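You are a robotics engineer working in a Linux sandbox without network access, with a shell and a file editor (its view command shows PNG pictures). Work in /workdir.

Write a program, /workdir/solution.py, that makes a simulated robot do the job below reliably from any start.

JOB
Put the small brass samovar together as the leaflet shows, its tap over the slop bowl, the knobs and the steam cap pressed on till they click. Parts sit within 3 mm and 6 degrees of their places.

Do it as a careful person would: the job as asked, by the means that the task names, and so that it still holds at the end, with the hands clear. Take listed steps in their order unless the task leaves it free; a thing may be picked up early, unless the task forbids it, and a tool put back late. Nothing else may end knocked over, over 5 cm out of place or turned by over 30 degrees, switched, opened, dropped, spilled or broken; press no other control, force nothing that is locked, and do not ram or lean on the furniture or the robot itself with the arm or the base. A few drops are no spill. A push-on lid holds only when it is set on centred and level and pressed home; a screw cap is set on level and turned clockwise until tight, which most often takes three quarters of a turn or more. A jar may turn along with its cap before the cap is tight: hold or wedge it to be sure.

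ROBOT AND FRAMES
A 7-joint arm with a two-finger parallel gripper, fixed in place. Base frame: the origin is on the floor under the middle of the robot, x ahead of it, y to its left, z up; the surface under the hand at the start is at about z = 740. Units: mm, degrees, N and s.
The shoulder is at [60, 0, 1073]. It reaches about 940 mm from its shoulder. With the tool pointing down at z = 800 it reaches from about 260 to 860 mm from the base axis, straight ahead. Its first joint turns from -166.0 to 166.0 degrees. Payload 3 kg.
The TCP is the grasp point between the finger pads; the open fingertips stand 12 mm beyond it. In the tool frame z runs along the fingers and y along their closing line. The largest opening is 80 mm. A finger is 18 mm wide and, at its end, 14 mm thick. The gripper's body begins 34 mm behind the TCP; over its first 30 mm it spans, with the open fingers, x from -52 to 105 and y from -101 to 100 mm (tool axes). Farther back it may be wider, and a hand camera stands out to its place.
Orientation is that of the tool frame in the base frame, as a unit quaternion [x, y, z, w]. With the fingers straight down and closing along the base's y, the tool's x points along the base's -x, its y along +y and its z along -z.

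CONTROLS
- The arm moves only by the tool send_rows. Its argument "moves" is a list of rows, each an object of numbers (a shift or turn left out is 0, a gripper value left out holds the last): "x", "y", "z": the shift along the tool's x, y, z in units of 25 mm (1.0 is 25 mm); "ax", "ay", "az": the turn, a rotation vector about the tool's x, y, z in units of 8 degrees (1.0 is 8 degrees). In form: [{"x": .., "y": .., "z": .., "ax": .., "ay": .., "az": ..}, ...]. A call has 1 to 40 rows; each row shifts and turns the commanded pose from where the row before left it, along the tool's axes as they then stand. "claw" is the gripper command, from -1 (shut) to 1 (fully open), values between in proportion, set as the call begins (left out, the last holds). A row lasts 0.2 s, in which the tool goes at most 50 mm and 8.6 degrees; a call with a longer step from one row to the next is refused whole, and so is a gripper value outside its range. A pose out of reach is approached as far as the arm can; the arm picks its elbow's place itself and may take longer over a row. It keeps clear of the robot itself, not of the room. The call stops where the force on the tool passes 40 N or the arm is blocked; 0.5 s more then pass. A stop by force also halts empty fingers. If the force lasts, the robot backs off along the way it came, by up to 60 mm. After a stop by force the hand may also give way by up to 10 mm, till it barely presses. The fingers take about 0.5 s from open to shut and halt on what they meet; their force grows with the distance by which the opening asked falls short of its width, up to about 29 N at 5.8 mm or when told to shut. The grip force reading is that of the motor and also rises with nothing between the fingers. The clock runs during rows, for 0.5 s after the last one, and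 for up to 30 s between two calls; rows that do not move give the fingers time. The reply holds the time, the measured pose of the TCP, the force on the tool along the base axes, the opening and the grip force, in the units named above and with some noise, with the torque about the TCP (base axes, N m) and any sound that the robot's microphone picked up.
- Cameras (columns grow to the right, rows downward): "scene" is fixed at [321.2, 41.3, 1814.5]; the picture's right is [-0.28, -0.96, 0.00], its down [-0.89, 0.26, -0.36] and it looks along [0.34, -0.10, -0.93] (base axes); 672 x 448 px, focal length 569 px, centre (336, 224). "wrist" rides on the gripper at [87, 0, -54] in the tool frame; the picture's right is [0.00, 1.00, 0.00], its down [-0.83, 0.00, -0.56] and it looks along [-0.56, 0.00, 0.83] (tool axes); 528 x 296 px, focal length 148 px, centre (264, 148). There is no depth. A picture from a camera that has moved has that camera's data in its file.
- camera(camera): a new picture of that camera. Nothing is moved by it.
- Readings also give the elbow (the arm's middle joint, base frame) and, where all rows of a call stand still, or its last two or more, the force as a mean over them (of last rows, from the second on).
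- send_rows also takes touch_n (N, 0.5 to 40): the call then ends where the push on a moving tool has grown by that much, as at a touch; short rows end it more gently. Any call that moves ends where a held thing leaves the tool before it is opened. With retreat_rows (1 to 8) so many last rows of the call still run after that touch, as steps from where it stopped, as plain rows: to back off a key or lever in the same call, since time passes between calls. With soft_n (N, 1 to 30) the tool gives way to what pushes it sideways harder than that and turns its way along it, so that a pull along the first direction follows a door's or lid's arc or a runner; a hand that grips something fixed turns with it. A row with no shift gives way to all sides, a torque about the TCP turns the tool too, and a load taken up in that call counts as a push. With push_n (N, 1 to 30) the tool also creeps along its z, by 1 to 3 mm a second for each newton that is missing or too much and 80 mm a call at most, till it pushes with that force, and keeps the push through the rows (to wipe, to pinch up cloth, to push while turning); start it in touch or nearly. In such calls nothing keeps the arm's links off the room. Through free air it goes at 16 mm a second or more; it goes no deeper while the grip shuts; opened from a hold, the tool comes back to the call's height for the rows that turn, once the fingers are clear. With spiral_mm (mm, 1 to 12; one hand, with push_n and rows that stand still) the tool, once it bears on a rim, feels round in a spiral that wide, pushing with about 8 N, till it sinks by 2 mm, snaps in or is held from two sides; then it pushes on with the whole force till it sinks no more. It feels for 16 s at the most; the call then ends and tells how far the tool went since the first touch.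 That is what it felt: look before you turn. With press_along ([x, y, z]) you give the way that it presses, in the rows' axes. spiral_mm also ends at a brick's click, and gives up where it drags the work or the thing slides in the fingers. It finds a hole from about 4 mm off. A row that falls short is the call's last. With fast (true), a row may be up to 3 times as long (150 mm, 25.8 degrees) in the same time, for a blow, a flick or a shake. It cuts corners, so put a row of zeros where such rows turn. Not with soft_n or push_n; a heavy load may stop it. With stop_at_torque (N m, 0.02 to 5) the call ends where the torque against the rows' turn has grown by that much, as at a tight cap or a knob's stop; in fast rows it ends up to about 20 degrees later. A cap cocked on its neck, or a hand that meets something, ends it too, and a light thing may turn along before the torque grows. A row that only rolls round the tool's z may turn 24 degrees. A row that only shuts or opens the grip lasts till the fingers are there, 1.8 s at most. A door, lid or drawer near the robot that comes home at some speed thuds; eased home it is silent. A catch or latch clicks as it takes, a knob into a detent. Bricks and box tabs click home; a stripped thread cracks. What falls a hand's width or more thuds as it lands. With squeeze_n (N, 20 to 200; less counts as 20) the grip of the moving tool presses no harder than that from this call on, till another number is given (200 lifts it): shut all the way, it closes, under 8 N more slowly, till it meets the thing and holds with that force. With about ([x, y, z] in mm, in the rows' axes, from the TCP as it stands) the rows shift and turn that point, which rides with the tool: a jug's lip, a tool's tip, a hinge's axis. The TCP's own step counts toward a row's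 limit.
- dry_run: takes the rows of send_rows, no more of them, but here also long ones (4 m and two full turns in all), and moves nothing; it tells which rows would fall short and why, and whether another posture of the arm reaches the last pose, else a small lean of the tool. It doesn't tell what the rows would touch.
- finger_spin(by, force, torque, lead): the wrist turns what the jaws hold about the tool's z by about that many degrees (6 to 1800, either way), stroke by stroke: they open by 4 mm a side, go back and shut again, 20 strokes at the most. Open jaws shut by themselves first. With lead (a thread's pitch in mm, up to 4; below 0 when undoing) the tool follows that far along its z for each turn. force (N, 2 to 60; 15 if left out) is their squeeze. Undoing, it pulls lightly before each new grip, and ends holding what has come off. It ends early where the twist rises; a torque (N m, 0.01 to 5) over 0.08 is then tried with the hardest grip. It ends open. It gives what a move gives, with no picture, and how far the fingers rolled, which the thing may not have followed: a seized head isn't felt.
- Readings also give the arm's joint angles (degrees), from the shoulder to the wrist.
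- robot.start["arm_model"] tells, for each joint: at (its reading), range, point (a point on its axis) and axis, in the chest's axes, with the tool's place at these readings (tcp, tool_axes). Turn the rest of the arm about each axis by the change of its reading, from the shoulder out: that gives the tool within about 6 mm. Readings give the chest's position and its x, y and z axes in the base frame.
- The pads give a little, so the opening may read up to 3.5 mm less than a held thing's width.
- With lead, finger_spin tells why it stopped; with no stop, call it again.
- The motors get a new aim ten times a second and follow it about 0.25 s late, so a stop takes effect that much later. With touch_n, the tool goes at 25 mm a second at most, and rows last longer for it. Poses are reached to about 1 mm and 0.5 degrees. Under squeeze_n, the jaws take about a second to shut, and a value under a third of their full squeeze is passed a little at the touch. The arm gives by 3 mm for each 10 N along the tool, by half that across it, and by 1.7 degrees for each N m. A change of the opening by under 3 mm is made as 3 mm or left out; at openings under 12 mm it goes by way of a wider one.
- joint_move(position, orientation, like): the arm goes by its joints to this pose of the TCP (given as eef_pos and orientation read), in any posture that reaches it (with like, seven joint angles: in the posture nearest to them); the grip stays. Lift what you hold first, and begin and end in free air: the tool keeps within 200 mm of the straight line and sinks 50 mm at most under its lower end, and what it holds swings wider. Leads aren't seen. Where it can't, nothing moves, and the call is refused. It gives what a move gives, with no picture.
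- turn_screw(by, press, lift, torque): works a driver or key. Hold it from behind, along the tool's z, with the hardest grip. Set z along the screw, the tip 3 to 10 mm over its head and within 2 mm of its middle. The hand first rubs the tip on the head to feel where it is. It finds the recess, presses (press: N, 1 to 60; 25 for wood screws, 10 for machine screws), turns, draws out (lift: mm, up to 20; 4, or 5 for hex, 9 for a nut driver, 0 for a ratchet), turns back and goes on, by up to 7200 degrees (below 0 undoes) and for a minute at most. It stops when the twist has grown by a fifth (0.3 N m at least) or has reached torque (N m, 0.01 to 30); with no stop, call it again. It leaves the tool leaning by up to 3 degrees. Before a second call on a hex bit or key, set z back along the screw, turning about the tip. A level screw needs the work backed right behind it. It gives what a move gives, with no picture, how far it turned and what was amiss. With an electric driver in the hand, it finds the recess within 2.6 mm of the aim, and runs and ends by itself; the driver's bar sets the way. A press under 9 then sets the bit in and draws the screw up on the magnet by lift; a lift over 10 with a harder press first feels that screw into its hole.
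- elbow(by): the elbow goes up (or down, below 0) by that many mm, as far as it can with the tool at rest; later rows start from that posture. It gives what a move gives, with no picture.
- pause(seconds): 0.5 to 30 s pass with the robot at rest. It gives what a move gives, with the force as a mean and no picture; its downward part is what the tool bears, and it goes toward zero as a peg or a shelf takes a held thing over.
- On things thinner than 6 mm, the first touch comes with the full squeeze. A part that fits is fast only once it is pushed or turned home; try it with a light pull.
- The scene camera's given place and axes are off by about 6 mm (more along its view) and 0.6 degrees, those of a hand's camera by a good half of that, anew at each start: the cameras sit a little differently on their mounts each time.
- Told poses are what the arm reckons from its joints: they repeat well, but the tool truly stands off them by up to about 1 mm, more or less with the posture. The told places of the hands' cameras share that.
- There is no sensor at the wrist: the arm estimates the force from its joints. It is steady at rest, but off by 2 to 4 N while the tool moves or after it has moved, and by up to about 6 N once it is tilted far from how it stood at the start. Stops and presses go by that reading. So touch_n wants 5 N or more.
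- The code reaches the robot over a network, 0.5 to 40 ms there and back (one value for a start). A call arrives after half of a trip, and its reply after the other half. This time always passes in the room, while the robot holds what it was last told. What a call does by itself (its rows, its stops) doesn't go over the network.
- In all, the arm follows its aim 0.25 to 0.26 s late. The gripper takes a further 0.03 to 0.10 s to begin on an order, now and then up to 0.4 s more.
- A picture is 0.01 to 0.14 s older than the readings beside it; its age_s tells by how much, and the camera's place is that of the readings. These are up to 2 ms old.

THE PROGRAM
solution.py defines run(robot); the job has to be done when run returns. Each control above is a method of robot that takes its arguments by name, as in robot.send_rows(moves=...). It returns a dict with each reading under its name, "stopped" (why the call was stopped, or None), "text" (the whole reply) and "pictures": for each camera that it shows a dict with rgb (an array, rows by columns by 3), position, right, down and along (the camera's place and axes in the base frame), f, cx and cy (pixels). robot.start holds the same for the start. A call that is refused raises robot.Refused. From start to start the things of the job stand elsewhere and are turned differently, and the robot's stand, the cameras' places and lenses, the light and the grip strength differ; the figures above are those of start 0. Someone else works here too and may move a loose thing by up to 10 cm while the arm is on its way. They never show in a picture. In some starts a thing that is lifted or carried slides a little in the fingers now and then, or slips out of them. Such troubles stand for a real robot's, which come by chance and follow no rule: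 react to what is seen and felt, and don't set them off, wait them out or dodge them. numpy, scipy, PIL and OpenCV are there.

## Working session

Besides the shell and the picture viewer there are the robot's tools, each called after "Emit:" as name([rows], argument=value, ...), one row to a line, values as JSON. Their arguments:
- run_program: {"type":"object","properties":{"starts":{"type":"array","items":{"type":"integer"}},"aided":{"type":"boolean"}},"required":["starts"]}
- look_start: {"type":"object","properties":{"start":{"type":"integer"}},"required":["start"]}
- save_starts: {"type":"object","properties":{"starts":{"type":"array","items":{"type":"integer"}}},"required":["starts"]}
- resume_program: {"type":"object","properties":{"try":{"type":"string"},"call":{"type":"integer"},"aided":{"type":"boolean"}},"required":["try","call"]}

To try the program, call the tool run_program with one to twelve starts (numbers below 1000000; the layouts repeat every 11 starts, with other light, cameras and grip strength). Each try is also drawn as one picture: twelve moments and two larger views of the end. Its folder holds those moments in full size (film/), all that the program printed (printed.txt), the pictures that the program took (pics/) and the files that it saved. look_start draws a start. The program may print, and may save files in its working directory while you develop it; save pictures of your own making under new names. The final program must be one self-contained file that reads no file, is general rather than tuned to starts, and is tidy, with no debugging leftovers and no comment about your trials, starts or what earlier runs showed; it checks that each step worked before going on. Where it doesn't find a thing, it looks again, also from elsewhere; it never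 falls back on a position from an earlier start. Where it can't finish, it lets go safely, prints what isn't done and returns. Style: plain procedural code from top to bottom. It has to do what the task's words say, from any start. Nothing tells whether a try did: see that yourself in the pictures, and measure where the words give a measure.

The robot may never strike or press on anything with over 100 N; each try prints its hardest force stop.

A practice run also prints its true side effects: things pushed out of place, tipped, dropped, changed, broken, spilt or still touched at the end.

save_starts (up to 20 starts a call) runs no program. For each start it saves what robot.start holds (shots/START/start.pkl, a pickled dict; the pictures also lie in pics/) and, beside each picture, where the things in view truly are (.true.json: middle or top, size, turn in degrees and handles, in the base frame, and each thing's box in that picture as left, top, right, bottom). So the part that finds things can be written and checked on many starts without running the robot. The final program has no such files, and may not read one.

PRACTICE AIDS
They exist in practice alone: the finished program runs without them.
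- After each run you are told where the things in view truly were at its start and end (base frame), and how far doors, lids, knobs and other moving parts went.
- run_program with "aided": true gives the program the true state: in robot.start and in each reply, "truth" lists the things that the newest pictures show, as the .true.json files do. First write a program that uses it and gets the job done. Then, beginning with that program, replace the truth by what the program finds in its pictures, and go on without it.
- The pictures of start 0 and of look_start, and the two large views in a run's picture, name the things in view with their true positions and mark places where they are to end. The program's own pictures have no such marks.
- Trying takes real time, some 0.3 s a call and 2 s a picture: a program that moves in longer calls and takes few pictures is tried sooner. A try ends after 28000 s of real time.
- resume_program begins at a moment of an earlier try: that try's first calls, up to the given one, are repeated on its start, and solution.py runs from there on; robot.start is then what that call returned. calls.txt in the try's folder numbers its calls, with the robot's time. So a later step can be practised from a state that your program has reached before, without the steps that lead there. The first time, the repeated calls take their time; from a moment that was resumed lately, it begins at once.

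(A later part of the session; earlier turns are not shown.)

Emit:
run_program(starts=[1,2,3,5], aided=true)

```text
start 1: the program ran to its end; ended at 679 s after 295 calls; force stops 0; side effects: none; picture: runs/025_start1/film.png
truly, at the start (base frame, mm): samovar stand middle [792.0, 18.0, 753.0], turned -85.0 degrees; slop bowl middle [617.0, 101.0, 753.0], turned -71.0 degrees; ash cup middle [498.0, 184.0, 751.0], turned -65.0 degrees; draught collar middle [481.0, 264.0, 762.0], turned -114.0 degrees; fire grate middle [609.0, 349.0, 751.0], turned -123.0 degrees; samovar body middle [793.0, 219.0, 788.0], turned -87.0 degrees; fire tube middle [733.0, 405.0, 808.0], turned -71.0 degrees; tap key middle [505.0, -29.0, 772.0], turned -117.0 degrees; rim ring middle [838.0, -194.0, 748.0], turned -81.0 degrees; brass lid middle [845.0, -346.0, 753.0], turned -89.0 degrees; samovar crown middle [611.0, -96.0, 760.0], turned -69.0 degrees; flowered teapot middle [679.0, -257.0, 768.0], turned -104.0 degrees; leaf sieve middle [730.0, -368.0, 760.0], turned -87.0 degrees; china lid middle [496.0, -366.0, 754.0], turned -59.0 degrees; lid knob middle [495.0, -136.0, 751.0], turned -74.0 degrees; lid knob middle [601.0, -225.0, 751.0], turned -73.0 degrees
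truly, at the end (base frame, mm): samovar stand middle [792.0, 18.0, 753.0], turned -85.0 degrees; slop bowl middle [617.0, 101.0, 753.0], turned -71.0 degrees; ash cup middle [383.0, 95.0, 751.0], turned -114.0 degrees; draught collar middle [481.0, 264.0, 762.0], turned -114.0 degrees; fire grate middle [609.0, 349.0, 751.0], turned -123.0 degrees; samovar body middle [793.0, 219.0, 788.0], turned -87.0 degrees; fire tube middle [733.0, 405.0, 808.0], turned -71.0 degrees; tap key middle [505.0, -29.0, 772.0], turned -117.0 degrees; rim ring middle [838.0, -194.0, 748.0], turned -81.0 degrees; brass lid middle [845.0, -346.0, 753.0], turned -89.0 degrees; samovar crown middle [642.0, -77.0, 760.0], turned 4.0 degrees; flowered teapot middle [521.0, -164.0, 768.0], turned -113.0 degrees; leaf sieve middle [730.0, -368.0, 760.0], turned -87.0 degrees; china lid middle [496.0, -366.0, 754.0], turned -59.0 degrees; lid knob middle [440.0, -117.0, 751.0], turned 158.0 degrees; lid knob middle [560.0, -188.0, 751.0], turned -43.0 degrees

start 2: the program ran to its end; ended at 455 s after 212 calls; force stops 0; side effects: none; picture: runs/025_start2/film.png
truly, at the start (base frame, mm): samovar stand middle [771.0, -14.0, 753.0], turned -92.0 degrees; slop bowl middle [531.0, 25.0, 753.0], turned -62.0 degrees; ash cup middle [503.0, 168.0, 751.0], turned -87.0 degrees; draught collar middle [536.0, 309.0, 762.0], turned -99.0 degrees; fire grate middle [499.0, 399.0, 751.0], turned -126.0 degrees; samovar body middle [738.0, 225.0, 788.0], turned -87.0 degrees; fire tube middle [898.0, 268.0, 808.0], turned -101.0 degrees; tap key middle [591.0, -123.0, 772.0], turned -81.0 degrees; rim ring middle [831.0, -190.0, 748.0], turned -82.0 degrees; brass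 lid middle [801.0, -343.0, 753.0], turned -80.0 degrees; samovar crown middle [698.0, -146.0, 760.0], turned -89.0 degrees; flowered teapot middle [656.0, -285.0, 768.0], turned -91.0 degrees; leaf sieve middle [682.0, -390.0, 760.0], turned -81.0 degrees; china lid middle [497.0, -284.0, 754.0], turned -67.0 degrees; lid knob middle [497.0, -101.0, 751.0], turned -126.0 degrees; lid knob middle [534.0, -222.0, 751.0], turned -94.0 degrees
truly, at the end (base frame, mm): samovar stand middle [771.0, -14.0, 753.0], turned -92.0 degrees; slop bowl middle [531.0, 25.0, 753.0], turned -62.0 degrees; ash cup middle [503.0, 168.0, 751.0], turned -87.0 degrees; draught collar middle [536.0, 309.0, 762.0], turned -99.0 degrees; fire grate middle [490.0, 415.0, 752.0], turned -160.0 degrees; samovar body middle [738.0, 225.0, 788.0], turned -87.0 degrees; fire tube middle [672.0, 401.0, 808.0], turned -153.0 degrees; tap key middle [591.0, -123.0, 772.0], turned -81.0 degrees; rim ring middle [831.0, -190.0, 748.0], turned -82.0 degrees; brass lid middle [801.0, -343.0, 753.0], turned -80.0 degrees; samovar crown middle [698.0, -146.0, 760.0], turned -89.0 degrees; flowered teapot middle [656.0, -285.0, 768.0], turned -91.0 degrees; leaf sieve middle [682.0, -390.0, 760.0], turned -81.0 degrees; china lid middle [491.0, -338.0, 754.0], turned -50.0 degrees; lid knob middle [439.0, -120.0, 751.0], turned 103.0 degrees; lid knob middle [534.0, -222.0, 751.0], turned -94.0 degrees

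start 3: the program ran to its end; ended at 587 s after 271 calls; force stops 0; side effects: none; picture: runs/025_start3/film.png
truly, at the start (base frame, mm): samovar stand middle [751.0, 9.0, 753.0], turned -87.0 degrees; slop bowl middle [570.0, 50.0, 753.0], turned -83.0 degrees; ash cup middle [670.0, 196.0, 751.0], turned -93.0 degrees; draught collar middle [511.0, 278.0, 762.0], turned -102.0 degrees; fire grate middle [641.0, 348.0, 751.0], turned -67.0 degrees; samovar body middle [817.0, 228.0, 788.0], turned -98.0 degrees; fire tube middle [697.0, 420.0, 808.0], turned -101.0 degrees; tap key middle [568.0, -79.0, 772.0], turned -112.0 degrees; rim ring middle [845.0, -158.0, 748.0], turned -100.0 degrees; brass lid middle [839.0, -352.0, 753.0], turned -105.0 degrees; samovar crown middle [705.0, -131.0, 760.0], turned -88.0 degrees; flowered teapot middle [698.0, -272.0, 768.0], turned -100.0 degrees; leaf sieve middle [703.0, -416.0, 760.0], turned -119.0 degrees; china lid middle [475.0, -342.0, 754.0], turned -63.0 degrees; lid knob middle [554.0, -140.0, 751.0], turned -95.0 degrees; lid knob middle [573.0, -287.0, 751.0], turned -75.0 degrees
truly, at the end (base frame, mm): samovar stand middle [751.0, 9.0, 753.0], turned -87.0 degrees; slop bowl middle [570.0, 50.0, 753.0], turned -83.0 degrees; ash cup middle [670.0, 196.0, 751.0], turned -93.0 degrees; draught collar middle [483.0, 282.0, 762.0], turned 113.0 degrees; fire grate middle [641.0, 348.0, 751.0], turned -67.0 degrees; samovar body middle [817.0, 228.0, 788.0], turned -98.0 degrees; fire tube middle [697.0, 420.0, 808.0], turned -101.0 degrees; tap key middle [568.0, -79.0, 772.0], turned -112.0 degrees; rim ring middle [845.0, -158.0, 748.0], turned -100.0 degrees; brass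 lid middle [839.0, -352.0, 753.0], turned -105.0 degrees; samovar crown middle [705.0, -131.0, 760.0], turned -88.0 degrees; flowered teapot middle [698.0, -272.0, 768.0], turned -100.0 degrees; leaf sieve middle [440.0, -85.0, 760.0], turned 79.0 degrees; china lid middle [475.0, -342.0, 754.0], turned -63.0 degrees; lid knob middle [438.0, 83.0, 751.0], turned 102.0 degrees; lid knob middle [573.0, -287.0, 751.0], turned -75.0 degrees

start 5: the program ran to its end; ended at 1034 s after 434 calls; force stops 0; side effects: none; picture: runs/025_start5/film.png
truly, at the start (base frame, mm): samovar stand middle [693.0, 6.0, 753.0], turned -92.0 degrees; slop bowl middle [527.0, 55.0, 753.0], turned -68.0 degrees; ash cup middle [611.0, 184.0, 751.0], turned -119.0 degrees; draught collar middle [486.0, 268.0, 762.0], turned -78.0 degrees; fire grate middle [637.0, 361.0, 751.0], turned -92.0 degrees; samovar body middle [759.0, 207.0, 788.0], turned -110.0 degrees; fire tube middle [750.0, 437.0, 808.0], turned -88.0 degrees; tap key middle [513.0, -41.0, 772.0], turned -84.0 degrees; rim ring middle [825.0, -171.0, 748.0], turned -104.0 degrees; brass lid middle [856.0, -336.0, 753.0], turned -98.0 degrees; samovar crown middle [644.0, -133.0, 760.0], turned -92.0 degrees; flowered teapot middle [649.0, -249.0, 768.0], turned -88.0 degrees; leaf sieve middle [709.0, -427.0, 760.0], turned -121.0 degrees; china lid middle [461.0, -360.0, 754.0], turned -64.0 degrees; lid knob middle [543.0, -229.0, 751.0], turned -88.0 degrees; lid knob middle [479.0, -174.0, 751.0], turned -106.0 degrees
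truly, at the end (base frame, mm): samovar stand middle [693.0, 6.0, 753.0], turned -92.0 degrees; slop bowl middle [584.0, 219.0, 753.0], turned 101.0 degrees; ash cup middle [612.0, 181.0, 751.0], turned -114.0 degrees; draught collar middle [486.0, 268.0, 762.0], turned -78.0 degrees; fire grate middle [637.0, 361.0, 751.0], turned -92.0 degrees; samovar body middle [759.0, 207.0, 788.0], turned -110.0 degrees; fire tube middle [404.0, 351.0, 758.0], turned -31.0 degrees; tap key middle [513.0, -41.0, 772.0], turned -84.0 degrees; rim ring middle [825.0, -171.0, 748.0], turned -104.0 degrees; brass lid middle [856.0, -336.0, 753.0], turned -98.0 degrees; samovar crown middle [644.0, -133.0, 760.0], turned -92.0 degrees; flowered teapot middle [482.0, 122.0, 768.0], turned -90.0 degrees; leaf sieve middle [709.0, -427.0, 760.0], turned -121.0 degrees; china lid middle [461.0, -360.0, 754.0], turned -64.0 degrees; lid knob middle [543.0, -229.0, 751.0], turned -88.0 degrees; lid knob middle [479.0, -174.0, 751.0], turned -106.0 degrees
```

```bash
cd /workdir; cat > rs.sh <<'E'
#!/bin/bash
# short story of a run
for d in runs/$1*; do echo "== $d"; grep -E '^\[' $d/trace.txt | grep -E "${2:-RELEASED|RESULT|inspect|put down|MISSED|GONE|DROPPED|WOULD|END|Error|plan}" | sed -E "s/np.float64//g; s/\[\{'name.*'tilt': ([0-9]+).*/ TRUE t\1/; s/\.[0-9]+( |\])/\1/3g; s/ +/ /g; s/\[ /[/g" | cut -c1-${W:-120}; done
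E
chmod +x rs.sh; ./rs.sh 025 "RELEASED|RESULT|inspect|put down|MISSED|GONE|END|Error"
```

```text
== runs/025_start1
[14] GONE ['knob']
[26] inspect knob at [541.6 -103.9 750] 0 [541 -103 740. ] t0 d0 TRUE t0
[37] RELEASED knob [418.4 -134.2 800] yaw -74 tilt 60
[51] inspect knob at [416.7 -202.3 750] 0 [413 -193 748. ] t86 d-64 TRUE t0
[62] put down knob ('[440. -120. 758.9] yaw -60 tilt 56', 'tilt 10')
[76] inspect knob at [437.1 -114.4 752] 0 [440 -116 740. ] t0 d0 TRUE t0
[76] RESULT knob 1 [440.2 -116.9 740. ] t0 d0 TRUE t0
[87] RELEASED crown [600.3 -89.9 825] yaw -25 tilt 60
[99] inspect crown at [691. -146.9 757.6] 0 [690 -146 778] t180 d44 TRUE t60
[111] put down crown ('[640. -80. 770.2] yaw 60 tilt 62', 'tilt 86')
[125] inspect crown at [630.9 -96.5 767] 0 [638 -69 763] t78 d-116 TRUE t78
[135] put down crown ('[640. -80. 779.6] yaw 60 tilt 64', 'tilt 6')
[149] inspect crown at [641.3 -78.5 764] 0 [641 -77. 740. ] t0 d0 TRUE t0
[149] RESULT crown 2 [641.9 -77. 740. ] t0 d0 TRUE t0
[161] RELEASED teapot [604. -277.3 784.7] yaw -16 tilt 49
[172] inspect teapot at [595.8 -212. 776.6] 0 [594 -237 762] t66 d87 TRUE t66
[182] put down teapot ('[520. -160. 799.1] yaw -60 tilt 70', 'tilt 1')
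[196] inspect teapot at [520.1 -161.9 770] 0 [519 -160 796. ] t180 d-167 TRUE t0
[200] GONE ['second knob']
[214] inspect second knob at [555.2 -185.7 750] 0 [555 -185 740. ] t0 d0 TRUE t0
[223] MISSED teapot 45.4 48.9999153397339
[240] inspect teapot at [517.7 -161.3 776] 0 [520 -163. 796. ] t180 d178 TRUE t0
[256] GONE ['teapot']
[271] inspect teapot at [519.5 -164.2 776] 0 [520 -164. 796. ] t180 d-179 TRUE t0
[271] RESULT teapot 5 [520.1 -164. 796. ] t180 d-179 TRUE t0
[283] RELEASED ash cup [402.7 104.3 794] yaw -12 tilt 60
[295] inspect ash cup at [382.7 95. 749.4] 0 [382 95 740. ] t0 d0 TRUE t0
[295] RESULT ash cup 0 [382.3 95.3 740. ] t0 d0 TRUE t0
[295] END built 0 pictures 95 cpu 173
== runs/025_start2
[24] RELEASED grate [437.9 404.1 882] yaw -7 tilt 70
[37] inspect grate at [489.1 415.5 744] 0 [489 415 740. ] t0 d0 TRUE t0
[37] RESULT grate 0 [489.1 415.3 740. ] t0 d0 TRUE t0
[49] RELEASED second knob [415.1 -94. 867.3] yaw -20 tilt 70
[62] inspect second knob at [520.6 -202.8 750] 0 [519 -202 762] t179 d-161 TRUE t0
[73] put down second knob ('[440. -120. 755.7] yaw -90 tilt 52', 'tilt 112')
[88] inspect second knob at [440.2 -106.5 751] 0 [438 -124 748. ] t86 d88 TRUE t0
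[99] put down second knob ('[440. -120. 758.6] yaw -90 tilt 56', 'tilt 14')
[113] inspect second knob at [439. -114.8 753.2] 0 [438 -119 740] t1 d-88 TRUE t0
[113] RESULT second knob 2 [438.5 -119.6 740] t1 d-88 TRUE t0
[125] RELEASED tube [707.9 406.2 759] yaw -8 tilt 28
[137] inspect tube at [607.9 402.9 758] 0 [539. 399 758] t90 d3 TRUE t90
[147] put down tube ('[640. 400. 824.7] yaw -30 tilt 68', 'tilt 10')
[161] inspect tube at [609.1 431.3 758] 0 [540. 428 764. ] t92 d2 TRUE t90
[172] put down tube ('[680. 400. 829.6] yaw -0 tilt 72', 'tilt 8')
[186] inspect tube at [677.9 400.1 808] 0 [671 401 739] t0 d-32 TRUE t180
[186] RESULT tube 2 [671.3 401.2 739] t0 d-32 TRUE t180
[198] RELEASED china lid [466.3 -332.4 874] yaw -2 tilt 70
[212] inspect china lid at [490.2 -336.7 749] 0 [490 -337 740. ] t0 d0 TRUE t0
[212] RESULT china lid 0 [490.7 -337.5 740. ] t0 d0 TRUE t0
[212] END built 0 pictures 67 cpu 108
== runs/025_start3
[23] RELEASED steam cap [436.8 -185.3 843] yaw 21 tilt 60
[38] inspect steam cap at [363.5 -220.6 749] 0 [359 -224 747] t90 d41 None
[50] put down steam cap ('[440. -200. 756.2] yaw -60 tilt 54', 'tilt 12')
[64] inspect steam cap at [436.7 -192.4 750] 0 [439 -196 740. ] t0 d0 None
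[64] RESULT steam cap 1 [439.3 -196.3 740. ] t0 d0 None
[75] RELEASED sieve [504.6 -95.8 846] yaw 9 tilt 58
[89] inspect sieve at [401.4 -85.7 759] 0 [401 -86. 780. ] t180 d180 TRUE t180
[100] put down sieve ('[440. -40. 763.9] yaw 120 tilt 58', 'tilt 94')
[116] inspect sieve at [447.7 -52.7 764] 0 [440 -27 755] t79 d-60 TRUE t77
[127] put down sieve ('[440. -80. 779.6] yaw -90 tilt 64', 'tilt 7')
[143] inspect sieve at [440.1 -82.1 763] 0 [440 -85 740. ] t0 d0 TRUE t0
[143] RESULT sieve 2 [440.4 -85.5 740. ] t0 d0 TRUE t0
[155] RELEASED collar [471.2 267.2 782] yaw -4 tilt 60
[170] inspect collar at [521.4 275.4 770] 0 [497 266 770] t90 d19 TRUE t90
[181] put down collar ('[480. 280. 788.] yaw 60 tilt 66', 'tilt 8')
[196] inspect collar at [481.6 283.2 774] 0 [483 282 741] t1 d139 TRUE t0
[196] RESULT collar 1 [483.5 282.3 741] t1 d139 TRUE t0
[208] RELEASED knob [421.6 116.5 828] yaw 41 tilt 60
[223] inspect knob at [335.8 -86.8 749. ] 0 [346 -82 748. ] t86 d-155 TRUE t0
[233] put down knob ('[440. 80. 759.] yaw 120 tilt 56', 'tilt 46')
[247] inspect knob at [441.8 76.8 753] 0 [437 82. 746] t84 d-53 TRUE t0
[258] put down knob ('[440. 80. 759.3] yaw 120 tilt 56', 'tilt 20')
[271] inspect knob at [442.8 75.4 757] 0 [438 82 740. ] t0 d0 TRUE t0
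[271] RESULT knob 2 [438.8 82.6 740. ] t0 d0 TRUE t0
[271] END built 0 pictures 80 cpu 136
== runs/025_start5
[23] RELEASED tube [317.4 323.1 787. ] yaw 32 tilt 82
[43] inspect tube at [334.9 336.9 808] 0 [429 407 758] t90 d-143 TRUE t90
[53] put down tube ('[440. 400. 805.3] yaw 90 tilt 72', 'tilt 10')
[66] inspect tube at [440.7 398.5 815] 0 [439 412. 877. ] t180 d180 TRUE t180
[76] put down tube ('[440. 400. 763.2] yaw 30 tilt 60', 'tilt 92')
[90] inspect tube at [388.5 370.4 761] 0 [329 336 758] t90 d30 TRUE t90
[100] put down tube ('[440. 400. 839.8] yaw 60 tilt 80', 'tilt 10')
[114] inspect tube at [437.4 395. 811.7] 0 [432 384 877. ] t180 d180 TRUE t178
[124] put down tube ('[440. 400. 766.8] yaw 60 tilt 58', 'tilt 94')
[137] inspect tube at [410.5 348.3 763. ] 0 [446 405 759] t91 d-120 TRUE t90
[147] put down tube ('[440. 400. 830.5] yaw 90 tilt 80', 'tilt 7')
[160] inspect tube at [439.5 402.2 810] 0 [439 410 877. ] t180 d180 TRUE t0
[170] put down tube ('[440. 400. 767.1] yaw 60 tilt 58', 'tilt 94')
[183] inspect tube at [410.5 348.8 762] 0 [369 292 757] t90 d59 TRUE t90
[183] RESULT tube 5 [369.3 292.9 757] t90 d59 TRUE t90
[195] RELEASED steam cap [583.2 -407.3 875] yaw -106 tilt 70
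[210] inspect steam cap at [600.3 -277.6 749] 0 [601 -269 747] t90 d-96 TRUE t90
[222] inspect steam cap at [600.3 -276.1 749] 0 [601 -269 747] t90 d-99 TRUE t90
[234] inspect steam cap at [600.5 -275.8 749] 0 [601. -270 748] t89 d-95 TRUE t90
[246] inspect steam cap at [600.8 -276. 749.3] 0 [601 -269 747] t90 d-96 TRUE t90
[258] inspect steam cap at [600.6 -276.2 749] 0 [601 -269 749] t89 d-95 TRUE t90
[270] inspect steam cap at [600.2 -276. 749.3] 0 [601. -269 748] t90 d-95 TRUE t90
[282] inspect steam cap at [600.9 -277.6 749] 0 [601 -269 747] t90 d-96 TRUE t90
[282] RESULT steam cap 5 [601.3 -269.6 747] t90 d-96 TRUE t90
[293] RELEASED slop bowl [483.6 126.9 886] yaw 39 tilt 70
[308] inspect slop bowl at [585.3 219.7 753] 0 [585 219 740] t0 d45 TRUE t0
[308] RESULT slop bowl 0 [585.2 219.6 740] t0 d45 TRUE t0
[320] RELEASED teapot [423. 83.5 780.8] yaw 71 tilt 60
[331] inspect teapot at [397.2 129.9 777] 0 [397 103. 762] t64 d96 TRUE t66
[342] put down teapot ('[440. 120. 804.7] yaw -60 tilt 54', 'tilt 10')
[357] inspect teapot at [435.2 126. 773. ] 0.66 [433 132. 796. ] t180 d-174 TRUE t0
[369] put down teapot ('[440. 120. 790.9] yaw -60 tilt 44', 'tilt 76')
[384] inspect teapot at [457.3 91.4 797. ] 0 [454 -30 784] t108 d-104 TRUE t108
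[395] put down teapot ('[440. 120. 756.4] yaw -0 tilt 52', 'tilt 52')
[410] inspect teapot at [413.8 117.3 777] 0 [430 119 762] t64 d179 TRUE t66
[421] put down teapot ('[480. 120. 801.9] yaw -0 tilt 70', 'tilt 2')
[434] inspect teapot at [481.2 118.9 770] 0 [483 122 740. ] t0 d0 TRUE t0
[434] RESULT teapot 4 [483.1 122.1 740. ] t0 d0 TRUE t0
[434] END built 0 pictures 142 cpu 240
```

```bash
cd /workdir; ls; wc -l src/*; cat mk.sh; cat src/a_head.py src/b_models.py
```

```text
ba.py
base0.py
corr.pkl
dev.py
devtail.py
ed.py
gb2.py
gba.py
gba1.pkl
gba2.pkl
gba3.pkl
grid.py
lib.py
mk.sh
ml.py
mont.py
mounts.pkl
o1.txt
o2.txt
pics
pv.py
res12.pkl
res35.pkl
resx.pkl
rs.sh
runs
sheet.py
shots
solution.py
src
src_v1
src_v2
start0
t1.py
t10.py
t11.py
t12.py
t13.py
t14.py
t15.py
t16.py
t17.py
t18.py
t19.py
t2.py
t20.py
t21.py
t22.py
t23.py
t24.py
t3.py
t4.py
t5.py
t6.py
t7.py
t8.py
t9.py
tc.sh
tr.sh
truth15.pkl
tune.py
x0.py
x1.py
x2.py
x3.py
x4.py
x5.py
   22 src/a_head.py
  113 src/b_models.py
  203 src/c_vision.py
  144 src/d_fit.py
  255 src/e_find.py
  105 src/f_motion.py
  169 src/g_plan.py
  205 src/h_look.py
  169 src/i_take.py
  174 src/j_job.py
 1559 total
#!/bin/bash
# usage: mk.sh [extra files]  -> solution.py with dev logging
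cd /workdir; cat src/[a-z]_*.py "$@" devtail.py > solution.py; python3 -c "import ast;ast.parse(open('solution.py').read())"
"""Assemble the small brass samovar in the order of its leaflet.

Every part is modelled as a few solids of revolution. The models are fitted to the edges in the
pictures: to find a part, to see how it lies in the fingers, and to check that it sits in its place.
Poses are 4 x 4 matrices in the base frame; lengths are in mm, angles in degrees.
"""
from collections import namedtuple
from itertools import combinations, product

import cv2
import numpy as np
from scipy.sparse import coo_matrix
from scipy.sparse.csgraph import dijkstra
from scipy.spatial.transform import Rotation

arm = {}      # the latest readings, the commanded pose and the camera's mount
room = {}     # the table's tint, and where the leaflet stands
world = {}    # the pose of every part that has been found
held = {}     # the part in the fingers, with its pose in the hand and the grip that holds it
built = []    # the parts that sit in their places


# ---------------------------------------------------------------- the parts
# A part's frame has its origin under its axis and z up; in the finished samovar its x points to the back.

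TABLE = 740.0
BOWL_RING = (-104.1, 0.0)
TAP = (-84.0, 0.0)
PINS = ((0.0, 40.7), (0.0, -40.7))
VENT = (40.7, 0.0)


def solid(colour, profile, origin=(0, 0, 0), axis=(0, 0, 1), arc=(0, 360), square=False):
    """A solid of revolution from its section, a list of (radius, height) running anticlockwise."""
    section = np.array(profile, float)
    frame = np.eye(4)
    frame[:3, :3] = Rotation.align_vectors([axis], [(0, 0, 1)])[0].as_matrix()
    frame[:3, 3] = origin
    filled = np.zeros((int(section[:, 1].max() * 4) + 8, int(section[:, 0].max() * 4) + 8), np.uint8)
    past_axis = np.where(section[:, :1] > 0, section, section - (2, 0))
    cv2.fillPoly(filled, [np.round((past_axis * 4 + (0, 3)) * 16).astype(np.int32)], 1, shift=4)
    filled = cv2.erode(filled, np.ones((5, 5), np.uint8)).astype(bool)
    return {"colour": colour, "section": section, "frame": frame, "filled": filled, "arc": arc, "square": square}


def rod(colour, start, end, radius):
    axis = np.subtract(end, start)
    length = np.linalg.norm(axis)
    return solid(colour, [(0, 0), (radius, 0), (radius, length), (0, length)], start, axis / length)


def bent_rod(colour, points, radius):
    return [rod(colour, a, b, radius) for a, b in zip(points, points[1:])]


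MODELS = {
    "stand": [
        solid("brass", [(0, 0), (69.7, 0), (71.5, 6.1), (66, 4.5), (0, 4.5)], arc=(-141, 141)),
        solid("brass", [(0, 0), (45.2, 0), (46.2, 7.7), (24.8, 16), (23.3, 26.8), (18.7, 25), (18.5, 16),
                        (0, 16)]),
        solid("brass", [(0, 0), (39.2, 0), (40.3, 6.1), (36, 4.5), (0, 4.5)], (*BOWL_RING, 0), arc=(90, 270)),
        solid("brass", [(21, 1), (24, 1), (23.4, 7.8), (20.9, 7.8)], (*BOWL_RING, 0)),
        rod("brass", (-58, 42, 5), (-102, 40, 5), 1.3), rod("brass", (-58, -42, 5), (-102, -40, 5), 1.3)],
    "slop bowl": [solid("brass", [(0, 0), (19.6, 0), (20.5, 7), (29.1, 25), (29.6, 27), (25.7, 27), (17.2, 4), (0, 4)])],
    "ash cup": [solid("dark", [(0, 0), (17, 0), (18, 1.5), (18, 22), (15, 22), (15, 3), (0, 3)])],
    "collar": [solid("brass", [(24.6, 0), (29.5, 0), (28.6, 5), (28.6, 42), (29.6, 42), (30.2, 44), (25.4, 44),
                               (25.5, 29), (20, 29), (20, 26), (24.5, 24)])],
    "grate": [solid("dark", [(0, 0), (24.3, 0), (24.3, 4), (6, 4), (6, 21), (4, 23), (0, 23)])],
    "body": [
        solid("brass", [(16, 0), (24.7, 0), (24.7, 9.5), (33, 12), (42, 17), (49.4, 23.8), (54.3, 34), (56.4, 45),
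                        (57.2, 56), (57, 68), (56.6, 79), (54.2, 92), (55.2, 96), (51, 96), (50.4, 80), (53.5, 56),
                        (52, 40), (48, 29), (41, 21), (32, 16), (23, 14), (22, 23), (20, 23), (20, 12), (15.5, 12)]),
        solid("brass", [(0, 16), (9, 21), (10.3, 47.2), (6.8, 47.2), (6, 26), (0, 26)], (*TAP, 0)),
        rod("brass", (-50, 0, 30), (-78, 0, 30), 5),
        *bent_rod("brass", [(-92, 0, 30), (-101, 0, 29.5), (-104.5, 0, 24), (-104.5, 0, 9.5)], 4),
        rod("dark", (-23, 78, 84), (23, 78, 84), 5.8), rod("dark", (-23, -78, 84), (23, -78, 84), 5.8)],
    "tube": [solid("copper", [(15.7, 0), (18.7, 0), (18.7, 137), (15.7, 137)])],
    "key": [
        solid("brass", [(0, 0), (4.3, 0), (5.5, 2), (5.5, 20), (9, 20), (9, 23), (5, 25), (0, 25)]),
        rod("brass", (-3, 0, 38.2), (3, 0, 38.2), 13.6)],
    "key block": [solid("wood", [(0, 0), (39, 0), (39, 26), (0, 26)], square=True)],
    "ring": [solid("brass", [(47.5, 0), (49.7, 1), (49.7, 7), (55.9, 7.2), (56.4, 8.6), (53.3, 9.8), (54.4, 17),
                             (49.1, 16.2), (49.8, 9.6), (46.9, 8.9)])],
    "lid": [
        solid("brass", [(45, 0), (48.7, 1), (48.7, 7), (55.3, 7), (54.6, 8.7), (52.2, 12), (28, 12.8), (23.6, 14.6),
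                        (24, 26.2), (19.1, 26.2), (19.8, 7), (45, 7)]),
        rod("brass", (*PINS[0], 10), (*PINS[0], 21), 2.8), rod("brass", (*PINS[1], 10), (*PINS[1], 21), 2.8),
        solid("brass", [(2, 10), (3.6, 10), (3.6, 19), (2, 19)], (*VENT, 0))],
    "knob": [solid("dark", [(3.7, 0), (7.8, 0), (7, 4.5), (8.9, 12), (8.7, 16), (6.5, 22), (0, 22), (0, 12), (3.7, 12)])],
    "steam cap": [solid("brass", [(5, 0), (7.8, 0), (7.8, 13.2), (4.5, 16.3), (0, 17.5), (0, 11), (5, 11)])],
    "crown": [solid("brass", [(20, 0), (22.9, 0), (22.8, 19.5), (29.4, 25.7), (30.2, 40), (26.8, 40), (26.3, 29.4),
                              (19.3, 29.4)])],
    "teapot": [
        solid("white", [(0, 0), (24.5, 0), (24.5, 10), (31, 16), (35.3, 22), (36.6, 28), (35.2, 34), (32.4, 41), (26, 46),
                        (23.5, 47.5), (23.7, 56), (20, 56), (19.5, 46), (32, 30), (22, 12), (0, 12)]),
        *bent_rod("white", [(0, 32, 22.3), (0, 44.7, 27.3), (0, 50.2, 43.5), (0, 57.5, 51.4)], 4),
        *bent_rod("white", [(0, -31, 41.5), (0, -49, 43.6), (0, -56.3, 37), (0, -56.5, 29.5), (0, -51.5, 23.5),
                            (0, -32, 20.5)], 4)],
    "sieve": [solid("white", [(0, 0), (15, 0), (17.2, 4), (18.5, 29), (22.8, 29), (23.3, 40), (17.5, 40), (15, 4), (0, 4)])],
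    "china lid": [
        solid("white", [(0, 0), (15.5, 0), (16.5, 2), (16.5, 7), (23.1, 7), (23.6, 9), (17, 13), (6, 14.5), (0, 14.5)]),
        solid("red", [(0, 12), (5.5, 12), (7, 19), (7, 25), (4, 28), (0, 28)])],
}

MODELS["second knob"] = MODELS["knob"]
ROUND = [name for name in MODELS if name not in ("stand", "body", "key", "key block", "lid", "teapot")]

# Straight edges of one finger and of the palm in the hand's frame, with y counted from the finger's pad.
GRIPPER_EDGES = np.array([
    [(-9, 14.5, -6), (-9, 14.5, 5)], [(-9, 9, -6), (-9, 9.2, 5)], [(-9, 0, -9.25), (-9, 6, -9.35)],
    [(-9, 17.2, 7.7), (-9, 25.3, 20)], [(-9, 26.5, 25), (-9, 26.4, 30)], [(9, 1.6, 5), (9, 6, 5.1)],
    [(-7, 7.3, 6.3), (7, 7.2, 6.45)], [(9, 9.3, 8.6), (9, 14.3, 17.8)], [(-13.9, -35, 34.2), (-13.9, 40, 34.1)]])


def surface(name, spacing=1.5):
    """Points all over a part's surface."""
    points = []
    for piece in MODELS[name]:
        section, (start, end) = piece["section"], np.radians(piece["arc"])
        for a, b in zip(section, np.roll(section, -1, axis=0)):
            for r, z in np.linspace(a, b, int(np.linalg.norm(b - a) / spacing) + 1, endpoint=False):
                turn = np.linspace(start, end, int(r * (end - start) / spacing) + 2)
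                if piece["square"]:
                    r = r / np.sqrt(2) / np.maximum(abs(np.cos(turn)), abs(np.sin(turn)))
                circle = np.column_stack([r * np.cos(turn), r * np.sin(turn), z + 0 * turn])
                points.append(circle @ piece["frame"][:3, :3].T + piece["frame"][:3, 3])
    if name == "stand":
        points.append(np.mgrid[-104:-56:spacing, -39:40:spacing, 4:5].reshape(3, -1).T)
    return np.vstack(points).astype(np.float32)


SURFACES = {name: surface(name) for name in MODELS}
EXTENTS = {name: np.linalg.norm(points, axis=1).max() for name, points in SURFACES.items()}
```

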